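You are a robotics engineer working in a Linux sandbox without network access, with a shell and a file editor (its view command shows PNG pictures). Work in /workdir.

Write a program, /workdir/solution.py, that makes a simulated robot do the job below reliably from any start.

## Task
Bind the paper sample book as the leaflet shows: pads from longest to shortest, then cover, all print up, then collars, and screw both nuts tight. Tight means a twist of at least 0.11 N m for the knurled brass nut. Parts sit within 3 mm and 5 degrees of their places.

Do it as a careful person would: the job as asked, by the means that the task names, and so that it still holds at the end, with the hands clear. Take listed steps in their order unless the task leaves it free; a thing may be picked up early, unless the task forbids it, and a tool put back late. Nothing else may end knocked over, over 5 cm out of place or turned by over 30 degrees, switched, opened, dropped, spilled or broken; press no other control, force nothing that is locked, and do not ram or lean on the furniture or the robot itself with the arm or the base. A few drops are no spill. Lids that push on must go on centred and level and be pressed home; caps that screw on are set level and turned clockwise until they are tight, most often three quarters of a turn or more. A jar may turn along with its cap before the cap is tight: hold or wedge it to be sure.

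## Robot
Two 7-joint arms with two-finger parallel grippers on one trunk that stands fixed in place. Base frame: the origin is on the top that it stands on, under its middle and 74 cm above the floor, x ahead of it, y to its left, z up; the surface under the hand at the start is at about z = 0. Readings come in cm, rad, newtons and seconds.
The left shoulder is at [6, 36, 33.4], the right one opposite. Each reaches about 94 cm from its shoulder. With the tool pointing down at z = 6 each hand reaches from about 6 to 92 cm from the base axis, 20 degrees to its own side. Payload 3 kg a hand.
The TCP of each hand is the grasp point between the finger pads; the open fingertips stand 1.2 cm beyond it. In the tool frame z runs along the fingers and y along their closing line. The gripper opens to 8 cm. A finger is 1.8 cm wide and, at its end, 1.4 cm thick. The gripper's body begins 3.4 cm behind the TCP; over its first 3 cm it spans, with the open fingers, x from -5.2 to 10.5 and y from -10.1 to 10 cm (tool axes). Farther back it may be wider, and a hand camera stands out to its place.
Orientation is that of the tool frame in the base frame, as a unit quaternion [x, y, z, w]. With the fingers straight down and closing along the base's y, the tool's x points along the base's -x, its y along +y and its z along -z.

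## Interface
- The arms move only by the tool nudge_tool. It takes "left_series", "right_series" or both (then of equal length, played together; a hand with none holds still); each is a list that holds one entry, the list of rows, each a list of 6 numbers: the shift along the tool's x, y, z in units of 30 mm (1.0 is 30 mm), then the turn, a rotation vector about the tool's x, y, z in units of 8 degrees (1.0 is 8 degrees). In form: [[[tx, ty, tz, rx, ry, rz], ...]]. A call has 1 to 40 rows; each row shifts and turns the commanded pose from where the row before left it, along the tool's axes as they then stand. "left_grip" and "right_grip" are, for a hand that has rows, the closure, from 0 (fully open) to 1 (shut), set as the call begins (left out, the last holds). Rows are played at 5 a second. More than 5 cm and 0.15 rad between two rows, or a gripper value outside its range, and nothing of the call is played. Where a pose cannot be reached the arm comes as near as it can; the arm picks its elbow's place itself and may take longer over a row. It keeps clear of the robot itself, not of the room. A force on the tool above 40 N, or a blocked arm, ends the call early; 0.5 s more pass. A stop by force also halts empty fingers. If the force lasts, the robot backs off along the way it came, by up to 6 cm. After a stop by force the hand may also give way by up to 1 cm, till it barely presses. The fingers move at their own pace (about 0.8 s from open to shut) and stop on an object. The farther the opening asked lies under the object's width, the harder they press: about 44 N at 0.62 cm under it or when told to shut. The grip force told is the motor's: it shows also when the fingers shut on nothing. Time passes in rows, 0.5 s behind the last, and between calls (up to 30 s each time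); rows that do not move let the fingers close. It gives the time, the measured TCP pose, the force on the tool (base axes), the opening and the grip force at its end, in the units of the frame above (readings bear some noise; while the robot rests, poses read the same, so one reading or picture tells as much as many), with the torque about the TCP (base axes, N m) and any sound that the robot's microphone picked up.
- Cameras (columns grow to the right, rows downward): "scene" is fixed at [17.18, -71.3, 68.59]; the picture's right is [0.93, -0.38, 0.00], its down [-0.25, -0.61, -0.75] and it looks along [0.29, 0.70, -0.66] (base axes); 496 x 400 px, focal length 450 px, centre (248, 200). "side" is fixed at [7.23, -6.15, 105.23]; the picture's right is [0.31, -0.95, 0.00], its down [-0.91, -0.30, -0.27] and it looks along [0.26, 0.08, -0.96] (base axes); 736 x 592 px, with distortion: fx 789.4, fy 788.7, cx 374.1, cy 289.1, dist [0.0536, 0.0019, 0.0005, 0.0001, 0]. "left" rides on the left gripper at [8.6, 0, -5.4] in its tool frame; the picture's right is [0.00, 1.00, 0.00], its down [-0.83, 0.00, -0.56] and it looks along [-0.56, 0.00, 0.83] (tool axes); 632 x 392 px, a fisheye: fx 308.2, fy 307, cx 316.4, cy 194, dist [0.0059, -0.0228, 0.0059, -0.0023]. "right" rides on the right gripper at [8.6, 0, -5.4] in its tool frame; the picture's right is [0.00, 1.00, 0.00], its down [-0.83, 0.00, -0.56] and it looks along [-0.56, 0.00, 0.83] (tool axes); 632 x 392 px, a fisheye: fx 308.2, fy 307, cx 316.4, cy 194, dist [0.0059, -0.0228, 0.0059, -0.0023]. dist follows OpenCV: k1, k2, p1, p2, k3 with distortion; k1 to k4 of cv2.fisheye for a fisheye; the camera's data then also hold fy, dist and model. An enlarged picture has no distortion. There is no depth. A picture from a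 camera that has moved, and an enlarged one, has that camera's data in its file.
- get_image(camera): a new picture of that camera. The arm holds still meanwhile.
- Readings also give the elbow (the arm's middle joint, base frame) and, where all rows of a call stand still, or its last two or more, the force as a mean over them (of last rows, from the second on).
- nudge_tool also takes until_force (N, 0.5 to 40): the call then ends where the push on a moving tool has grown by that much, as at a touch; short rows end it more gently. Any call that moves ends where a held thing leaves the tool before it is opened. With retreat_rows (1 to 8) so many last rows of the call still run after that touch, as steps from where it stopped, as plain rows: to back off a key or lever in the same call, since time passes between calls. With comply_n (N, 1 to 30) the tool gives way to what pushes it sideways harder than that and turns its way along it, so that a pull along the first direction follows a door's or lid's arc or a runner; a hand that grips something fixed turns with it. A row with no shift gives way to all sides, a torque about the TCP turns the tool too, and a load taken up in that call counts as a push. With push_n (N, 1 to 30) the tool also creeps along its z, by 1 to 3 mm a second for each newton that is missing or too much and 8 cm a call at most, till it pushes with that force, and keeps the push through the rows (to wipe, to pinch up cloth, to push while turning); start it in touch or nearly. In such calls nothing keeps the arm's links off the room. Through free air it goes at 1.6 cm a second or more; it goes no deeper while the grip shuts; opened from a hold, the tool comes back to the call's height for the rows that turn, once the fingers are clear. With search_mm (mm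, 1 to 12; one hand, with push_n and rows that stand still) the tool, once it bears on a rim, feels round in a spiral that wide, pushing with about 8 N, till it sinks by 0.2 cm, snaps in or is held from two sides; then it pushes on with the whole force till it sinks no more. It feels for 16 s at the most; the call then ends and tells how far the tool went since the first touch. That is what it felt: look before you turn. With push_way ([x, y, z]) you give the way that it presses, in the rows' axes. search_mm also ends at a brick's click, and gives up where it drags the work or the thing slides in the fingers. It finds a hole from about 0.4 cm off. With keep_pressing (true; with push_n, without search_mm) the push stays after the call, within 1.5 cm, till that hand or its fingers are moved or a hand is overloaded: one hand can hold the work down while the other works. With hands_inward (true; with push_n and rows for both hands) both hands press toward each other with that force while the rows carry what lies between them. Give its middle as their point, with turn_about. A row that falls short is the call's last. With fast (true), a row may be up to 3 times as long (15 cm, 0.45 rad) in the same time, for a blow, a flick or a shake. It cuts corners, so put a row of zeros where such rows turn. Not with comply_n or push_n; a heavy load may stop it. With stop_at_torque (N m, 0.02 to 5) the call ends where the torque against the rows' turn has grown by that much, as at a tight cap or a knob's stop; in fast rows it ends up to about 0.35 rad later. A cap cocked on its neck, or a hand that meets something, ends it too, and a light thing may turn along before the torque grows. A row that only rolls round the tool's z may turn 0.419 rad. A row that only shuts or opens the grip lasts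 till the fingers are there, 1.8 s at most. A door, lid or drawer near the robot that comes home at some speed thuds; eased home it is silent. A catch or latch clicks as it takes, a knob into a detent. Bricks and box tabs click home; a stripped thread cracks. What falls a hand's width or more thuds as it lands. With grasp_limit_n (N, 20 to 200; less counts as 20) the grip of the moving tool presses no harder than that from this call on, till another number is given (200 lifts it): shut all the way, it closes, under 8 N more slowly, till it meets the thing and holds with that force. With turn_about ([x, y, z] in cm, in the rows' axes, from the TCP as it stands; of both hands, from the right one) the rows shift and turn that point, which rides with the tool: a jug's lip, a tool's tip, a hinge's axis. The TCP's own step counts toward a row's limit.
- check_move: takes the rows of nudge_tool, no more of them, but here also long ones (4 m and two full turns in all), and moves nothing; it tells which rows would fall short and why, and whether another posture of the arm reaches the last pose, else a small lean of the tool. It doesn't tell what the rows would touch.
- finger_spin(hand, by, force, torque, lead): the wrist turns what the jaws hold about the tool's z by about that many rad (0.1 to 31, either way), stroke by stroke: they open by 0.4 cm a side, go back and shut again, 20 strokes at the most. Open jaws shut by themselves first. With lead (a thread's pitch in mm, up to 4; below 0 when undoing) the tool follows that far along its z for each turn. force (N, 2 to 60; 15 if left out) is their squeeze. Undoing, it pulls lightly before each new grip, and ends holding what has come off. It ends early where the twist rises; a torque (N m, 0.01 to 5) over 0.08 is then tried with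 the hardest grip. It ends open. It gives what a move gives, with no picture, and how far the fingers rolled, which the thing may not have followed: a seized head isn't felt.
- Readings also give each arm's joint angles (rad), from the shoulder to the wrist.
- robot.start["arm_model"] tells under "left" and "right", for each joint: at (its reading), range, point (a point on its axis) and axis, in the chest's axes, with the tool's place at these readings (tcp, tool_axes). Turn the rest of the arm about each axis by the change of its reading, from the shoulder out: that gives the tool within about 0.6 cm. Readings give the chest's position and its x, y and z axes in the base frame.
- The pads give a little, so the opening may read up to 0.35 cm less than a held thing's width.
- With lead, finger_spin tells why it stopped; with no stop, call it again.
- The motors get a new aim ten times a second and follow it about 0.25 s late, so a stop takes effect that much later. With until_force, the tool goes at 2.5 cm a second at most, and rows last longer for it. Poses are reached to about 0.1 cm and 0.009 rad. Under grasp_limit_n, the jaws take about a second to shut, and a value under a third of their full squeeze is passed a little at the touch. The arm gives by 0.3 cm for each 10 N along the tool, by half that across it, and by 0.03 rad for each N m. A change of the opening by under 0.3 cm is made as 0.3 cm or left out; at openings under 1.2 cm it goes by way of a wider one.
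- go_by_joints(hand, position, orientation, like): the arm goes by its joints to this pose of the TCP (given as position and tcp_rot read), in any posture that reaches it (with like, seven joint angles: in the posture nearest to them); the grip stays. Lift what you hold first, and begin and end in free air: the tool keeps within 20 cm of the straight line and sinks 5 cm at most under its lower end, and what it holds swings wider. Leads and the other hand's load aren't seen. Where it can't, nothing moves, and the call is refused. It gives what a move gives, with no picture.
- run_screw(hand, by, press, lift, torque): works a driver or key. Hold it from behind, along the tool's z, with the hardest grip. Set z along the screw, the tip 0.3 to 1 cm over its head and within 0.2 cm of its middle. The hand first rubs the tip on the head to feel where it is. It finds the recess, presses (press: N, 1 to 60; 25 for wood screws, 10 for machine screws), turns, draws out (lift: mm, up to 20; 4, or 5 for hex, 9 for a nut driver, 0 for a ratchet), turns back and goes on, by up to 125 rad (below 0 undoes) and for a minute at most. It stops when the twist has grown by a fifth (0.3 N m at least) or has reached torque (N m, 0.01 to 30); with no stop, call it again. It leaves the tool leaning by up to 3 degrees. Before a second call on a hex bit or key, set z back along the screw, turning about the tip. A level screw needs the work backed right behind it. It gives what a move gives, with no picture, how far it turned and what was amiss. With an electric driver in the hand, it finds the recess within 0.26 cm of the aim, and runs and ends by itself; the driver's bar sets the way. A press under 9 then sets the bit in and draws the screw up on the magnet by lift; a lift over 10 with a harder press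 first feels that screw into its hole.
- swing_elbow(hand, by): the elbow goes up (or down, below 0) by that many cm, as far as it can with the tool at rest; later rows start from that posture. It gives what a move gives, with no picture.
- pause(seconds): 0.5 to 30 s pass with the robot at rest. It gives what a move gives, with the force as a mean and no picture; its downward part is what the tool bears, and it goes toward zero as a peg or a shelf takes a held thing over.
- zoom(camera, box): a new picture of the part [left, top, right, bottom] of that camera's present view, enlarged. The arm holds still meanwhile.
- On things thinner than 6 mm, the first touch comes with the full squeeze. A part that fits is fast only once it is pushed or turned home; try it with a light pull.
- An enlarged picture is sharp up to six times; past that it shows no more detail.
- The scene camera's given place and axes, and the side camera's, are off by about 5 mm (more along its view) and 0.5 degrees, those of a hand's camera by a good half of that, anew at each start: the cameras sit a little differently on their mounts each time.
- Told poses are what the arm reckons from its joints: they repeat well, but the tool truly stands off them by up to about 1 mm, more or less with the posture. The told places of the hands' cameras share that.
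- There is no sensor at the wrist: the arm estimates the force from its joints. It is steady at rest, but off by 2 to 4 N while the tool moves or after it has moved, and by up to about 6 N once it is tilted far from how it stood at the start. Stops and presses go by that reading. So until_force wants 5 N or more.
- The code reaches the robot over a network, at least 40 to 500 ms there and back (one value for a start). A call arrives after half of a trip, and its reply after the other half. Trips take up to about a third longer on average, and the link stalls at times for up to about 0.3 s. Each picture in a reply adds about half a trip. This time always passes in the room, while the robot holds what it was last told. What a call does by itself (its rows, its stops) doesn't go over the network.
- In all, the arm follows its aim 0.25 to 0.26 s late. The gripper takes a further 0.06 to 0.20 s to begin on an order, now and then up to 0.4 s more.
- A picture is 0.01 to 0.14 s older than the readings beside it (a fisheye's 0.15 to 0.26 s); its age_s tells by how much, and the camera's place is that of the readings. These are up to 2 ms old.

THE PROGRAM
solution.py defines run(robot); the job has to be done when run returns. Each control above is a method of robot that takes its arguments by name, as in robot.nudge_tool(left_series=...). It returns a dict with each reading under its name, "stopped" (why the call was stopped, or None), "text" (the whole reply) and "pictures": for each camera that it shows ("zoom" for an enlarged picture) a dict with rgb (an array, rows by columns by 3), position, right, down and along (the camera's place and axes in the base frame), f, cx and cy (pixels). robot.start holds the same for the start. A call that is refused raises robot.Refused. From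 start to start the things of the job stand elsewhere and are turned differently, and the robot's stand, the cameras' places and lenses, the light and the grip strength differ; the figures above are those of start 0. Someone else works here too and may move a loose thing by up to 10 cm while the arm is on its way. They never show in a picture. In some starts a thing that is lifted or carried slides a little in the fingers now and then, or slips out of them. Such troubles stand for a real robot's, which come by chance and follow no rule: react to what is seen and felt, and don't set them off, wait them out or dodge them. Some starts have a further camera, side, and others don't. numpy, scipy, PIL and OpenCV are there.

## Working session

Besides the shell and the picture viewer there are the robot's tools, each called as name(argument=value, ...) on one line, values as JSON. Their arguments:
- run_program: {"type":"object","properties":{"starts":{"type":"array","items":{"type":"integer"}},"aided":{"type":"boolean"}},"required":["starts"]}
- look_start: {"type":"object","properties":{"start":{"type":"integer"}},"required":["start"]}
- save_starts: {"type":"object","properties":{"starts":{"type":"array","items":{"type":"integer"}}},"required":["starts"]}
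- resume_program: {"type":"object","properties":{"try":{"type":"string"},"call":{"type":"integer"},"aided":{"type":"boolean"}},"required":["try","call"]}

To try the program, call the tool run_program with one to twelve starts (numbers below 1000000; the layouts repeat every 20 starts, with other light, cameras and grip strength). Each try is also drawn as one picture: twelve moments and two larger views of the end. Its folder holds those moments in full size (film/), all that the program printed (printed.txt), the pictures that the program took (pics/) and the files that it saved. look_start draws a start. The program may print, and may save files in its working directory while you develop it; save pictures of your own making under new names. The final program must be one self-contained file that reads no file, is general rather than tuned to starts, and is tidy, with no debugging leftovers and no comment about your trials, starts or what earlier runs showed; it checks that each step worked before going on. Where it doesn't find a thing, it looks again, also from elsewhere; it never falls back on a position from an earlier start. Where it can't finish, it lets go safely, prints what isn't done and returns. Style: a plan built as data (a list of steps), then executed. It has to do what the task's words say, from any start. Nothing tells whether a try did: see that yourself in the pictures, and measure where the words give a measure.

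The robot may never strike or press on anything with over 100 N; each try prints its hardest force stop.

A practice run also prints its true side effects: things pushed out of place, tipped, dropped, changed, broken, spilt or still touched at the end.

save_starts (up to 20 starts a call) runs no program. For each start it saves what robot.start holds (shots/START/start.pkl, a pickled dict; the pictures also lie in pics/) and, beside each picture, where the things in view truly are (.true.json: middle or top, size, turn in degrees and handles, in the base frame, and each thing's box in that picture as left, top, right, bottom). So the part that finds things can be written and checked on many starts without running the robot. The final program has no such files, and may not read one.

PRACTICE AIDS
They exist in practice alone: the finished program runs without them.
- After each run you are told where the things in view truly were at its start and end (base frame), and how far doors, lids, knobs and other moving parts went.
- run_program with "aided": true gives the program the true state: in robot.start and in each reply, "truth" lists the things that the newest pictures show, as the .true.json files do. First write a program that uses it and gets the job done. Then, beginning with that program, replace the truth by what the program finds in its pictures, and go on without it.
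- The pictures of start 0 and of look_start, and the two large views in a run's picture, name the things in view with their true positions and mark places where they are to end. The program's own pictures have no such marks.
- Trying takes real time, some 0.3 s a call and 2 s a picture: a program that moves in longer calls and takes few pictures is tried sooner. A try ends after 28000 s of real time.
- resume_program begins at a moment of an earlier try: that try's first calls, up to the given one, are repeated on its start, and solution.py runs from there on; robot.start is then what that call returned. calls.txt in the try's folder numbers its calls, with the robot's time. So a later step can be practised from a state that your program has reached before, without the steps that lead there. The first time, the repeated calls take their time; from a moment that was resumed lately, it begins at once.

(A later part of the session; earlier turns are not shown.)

```bash
cd /workdir && cat books.py && cmp solution.py solution_final_062.py && echo same; python3 books.py 061; cp /tmp/books.jpg /tmp/books061.jpg; python3 books.py 062; cp /tmp/books.jpg /tmp/books062.jpg; ls runs/062_start309 runs/062_start309/film; ls runs/062_start309/pics | grep png | tail -14
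```

```text
import sys,glob,json,cv2,numpy as np
ims=[]
for d in sorted(glob.glob('runs/%s_start*'%sys.argv[1])):
    for j in sorted(glob.glob(d+'/pics/*_left.json'),key=lambda s:int(s.split('/')[-1].split('_')[0]))[::-1]:
        c=json.load(open(j))
        if c['position'][2]>33 and abs(c['position'][1])<2: break
    im=cv2.imread(j.replace('.json','.png'))
    crop=cv2.resize(im[120:300,170:460],None,fx=2.2,fy=2.2,interpolation=cv2.INTER_CUBIC)
    cv2.putText(crop,d[5:],(4,20),0,0.7,(255,255,255),2); ims.append(crop)
while len(ims)%2: ims.append(ims[0]*0)
cv2.imwrite('/tmp/books.jpg',np.vstack([np.hstack(ims[i:i+2]) for i in range(0,len(ims),2)]))
same
runs/062_start309:
calls.txt
film
film.png
pics
printed.txt
solution.py

runs/062_start309/film:
00_0s.png
01_52s.png
02_89s.png
03_116s.png
04_146s.png
05_186s.png
06_249s.png
07_310s.png
08_390s.png
09_486s.png
10_640s.png
11_764s.png
474_zoom.png
475_zoom.png
479_left.png
483_left.png
499_left.png
500_zoom.png
502_zoom.png
506_left.png
510_left.png
514_left.png
515_zoom.png
516_zoom.png
520_left.png
525_left.png
```

View /tmp/books062.jpg

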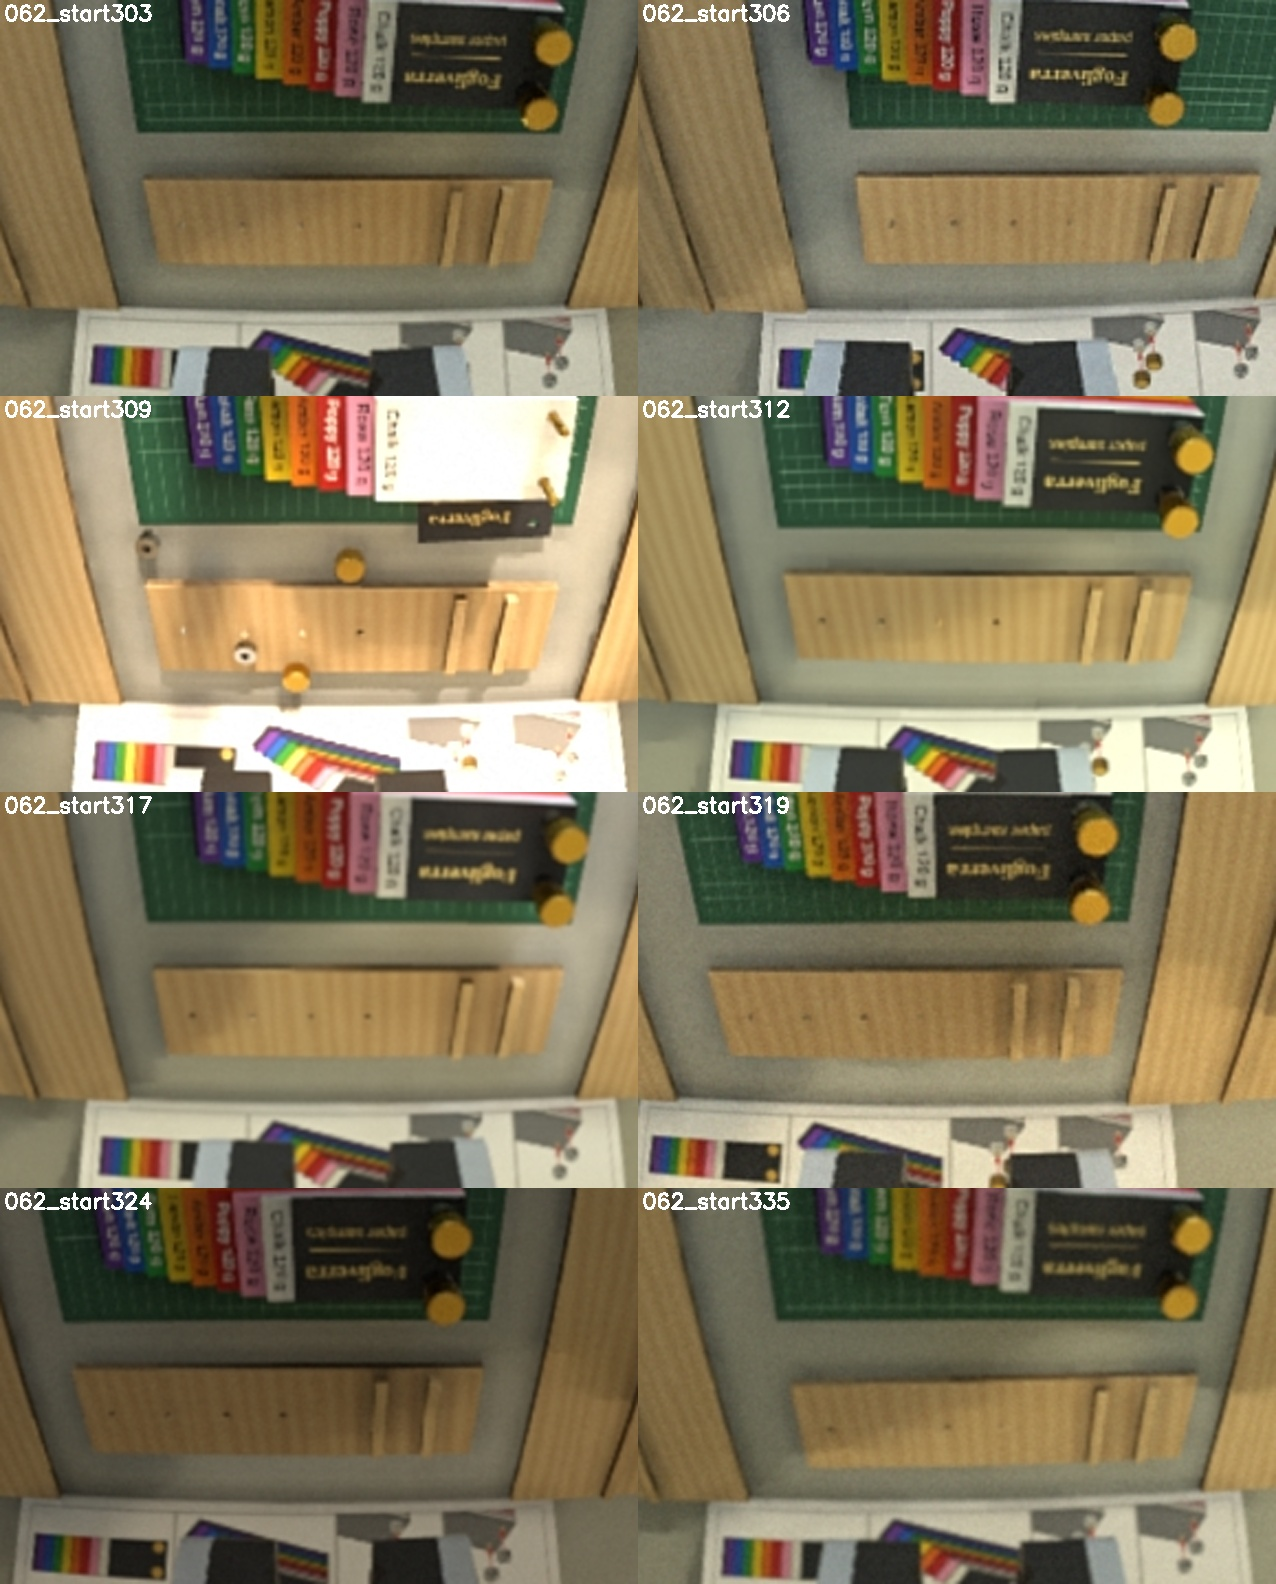

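View /tmp/books061.jpg

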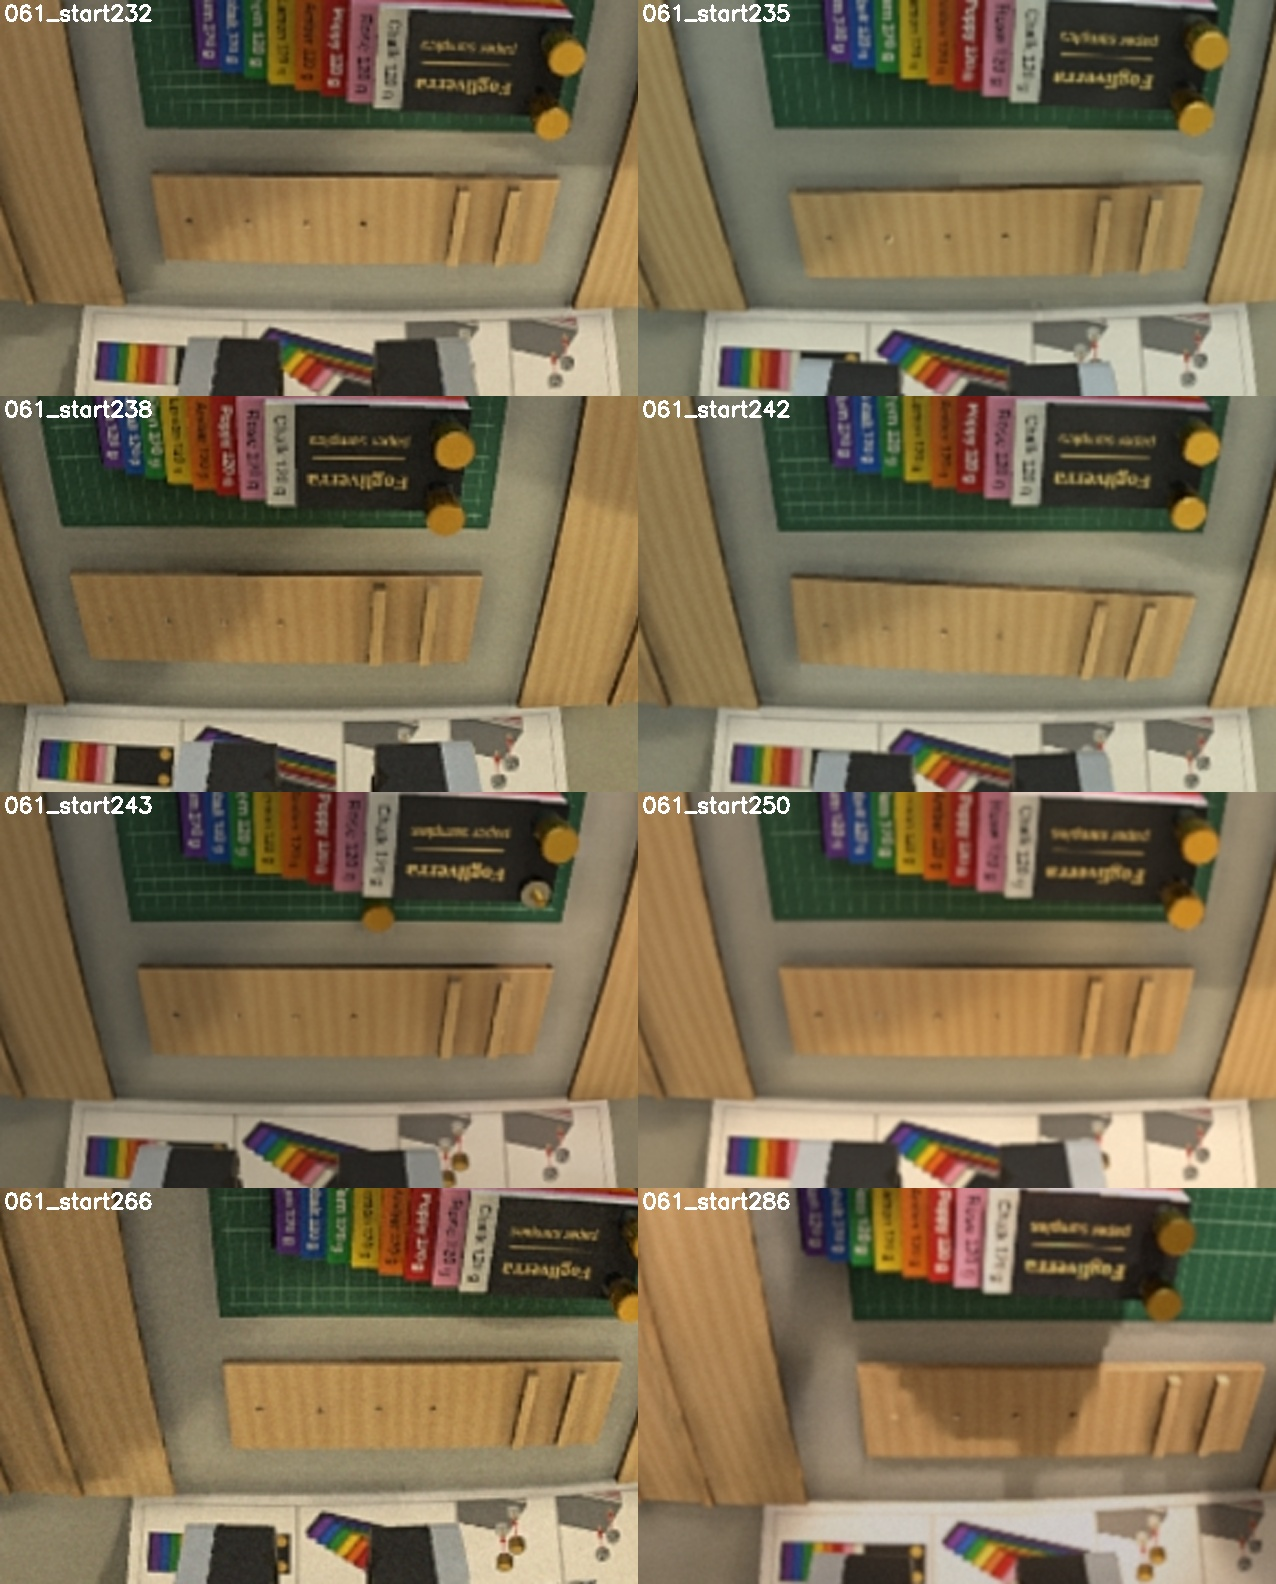

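View /workdir/runs/062_start309/film.png

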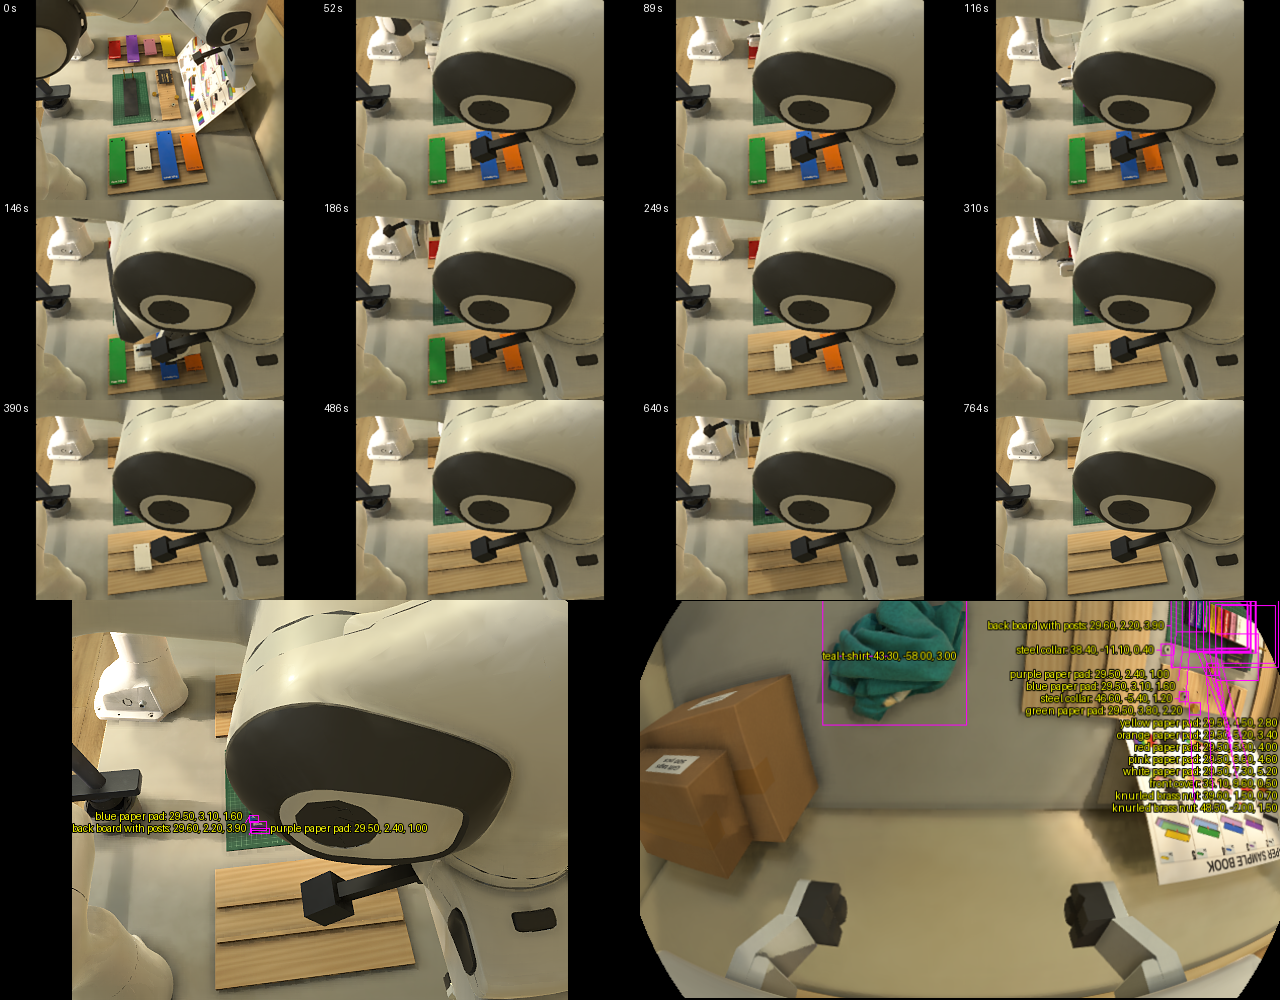

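```bash
cd /workdir && for s in 061_start286 061_start250; do echo "== $s"; grep -v "^ \|^==\|^!!" runs/$s/printed.txt | cut -c1-170 | tail -12; done; cmp solution.py runs/062_start335/solution.py && echo "solution.py is the program of the last run"; grep -n "pickle\|imwrite\|imread\|truth\|[^._a-z]open(" solution.py
```

```text
== 061_start286
put on the red pad: the red pad slipped out of the fingers
tighten the first nut: the left hand did not get through: stopped in row 6 (left hand): the force on the tool passed its limit at 40 N (the readings are from after the st
The first nut turns no further under a twist of 0.35 N m.
The second nut turns no further under a twist of 0.36 N m.
The first nut turns no further under a twist of 0.22 N m.
The second nut turns no further under a twist of 0.26 N m.
The book is bound and both nuts are tight.
== 061_start250
The first nut turns no further under a twist of 0.41 N m.
The second nut turns no further under a twist of 0.30 N m.
The first nut turns no further under a twist of 0.45 N m.
The second nut turns no further under a twist of 0.43 N m.
The book is bound and both nuts are tight.
solution.py is the program of the last run
824:    def open(self, opening):
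```

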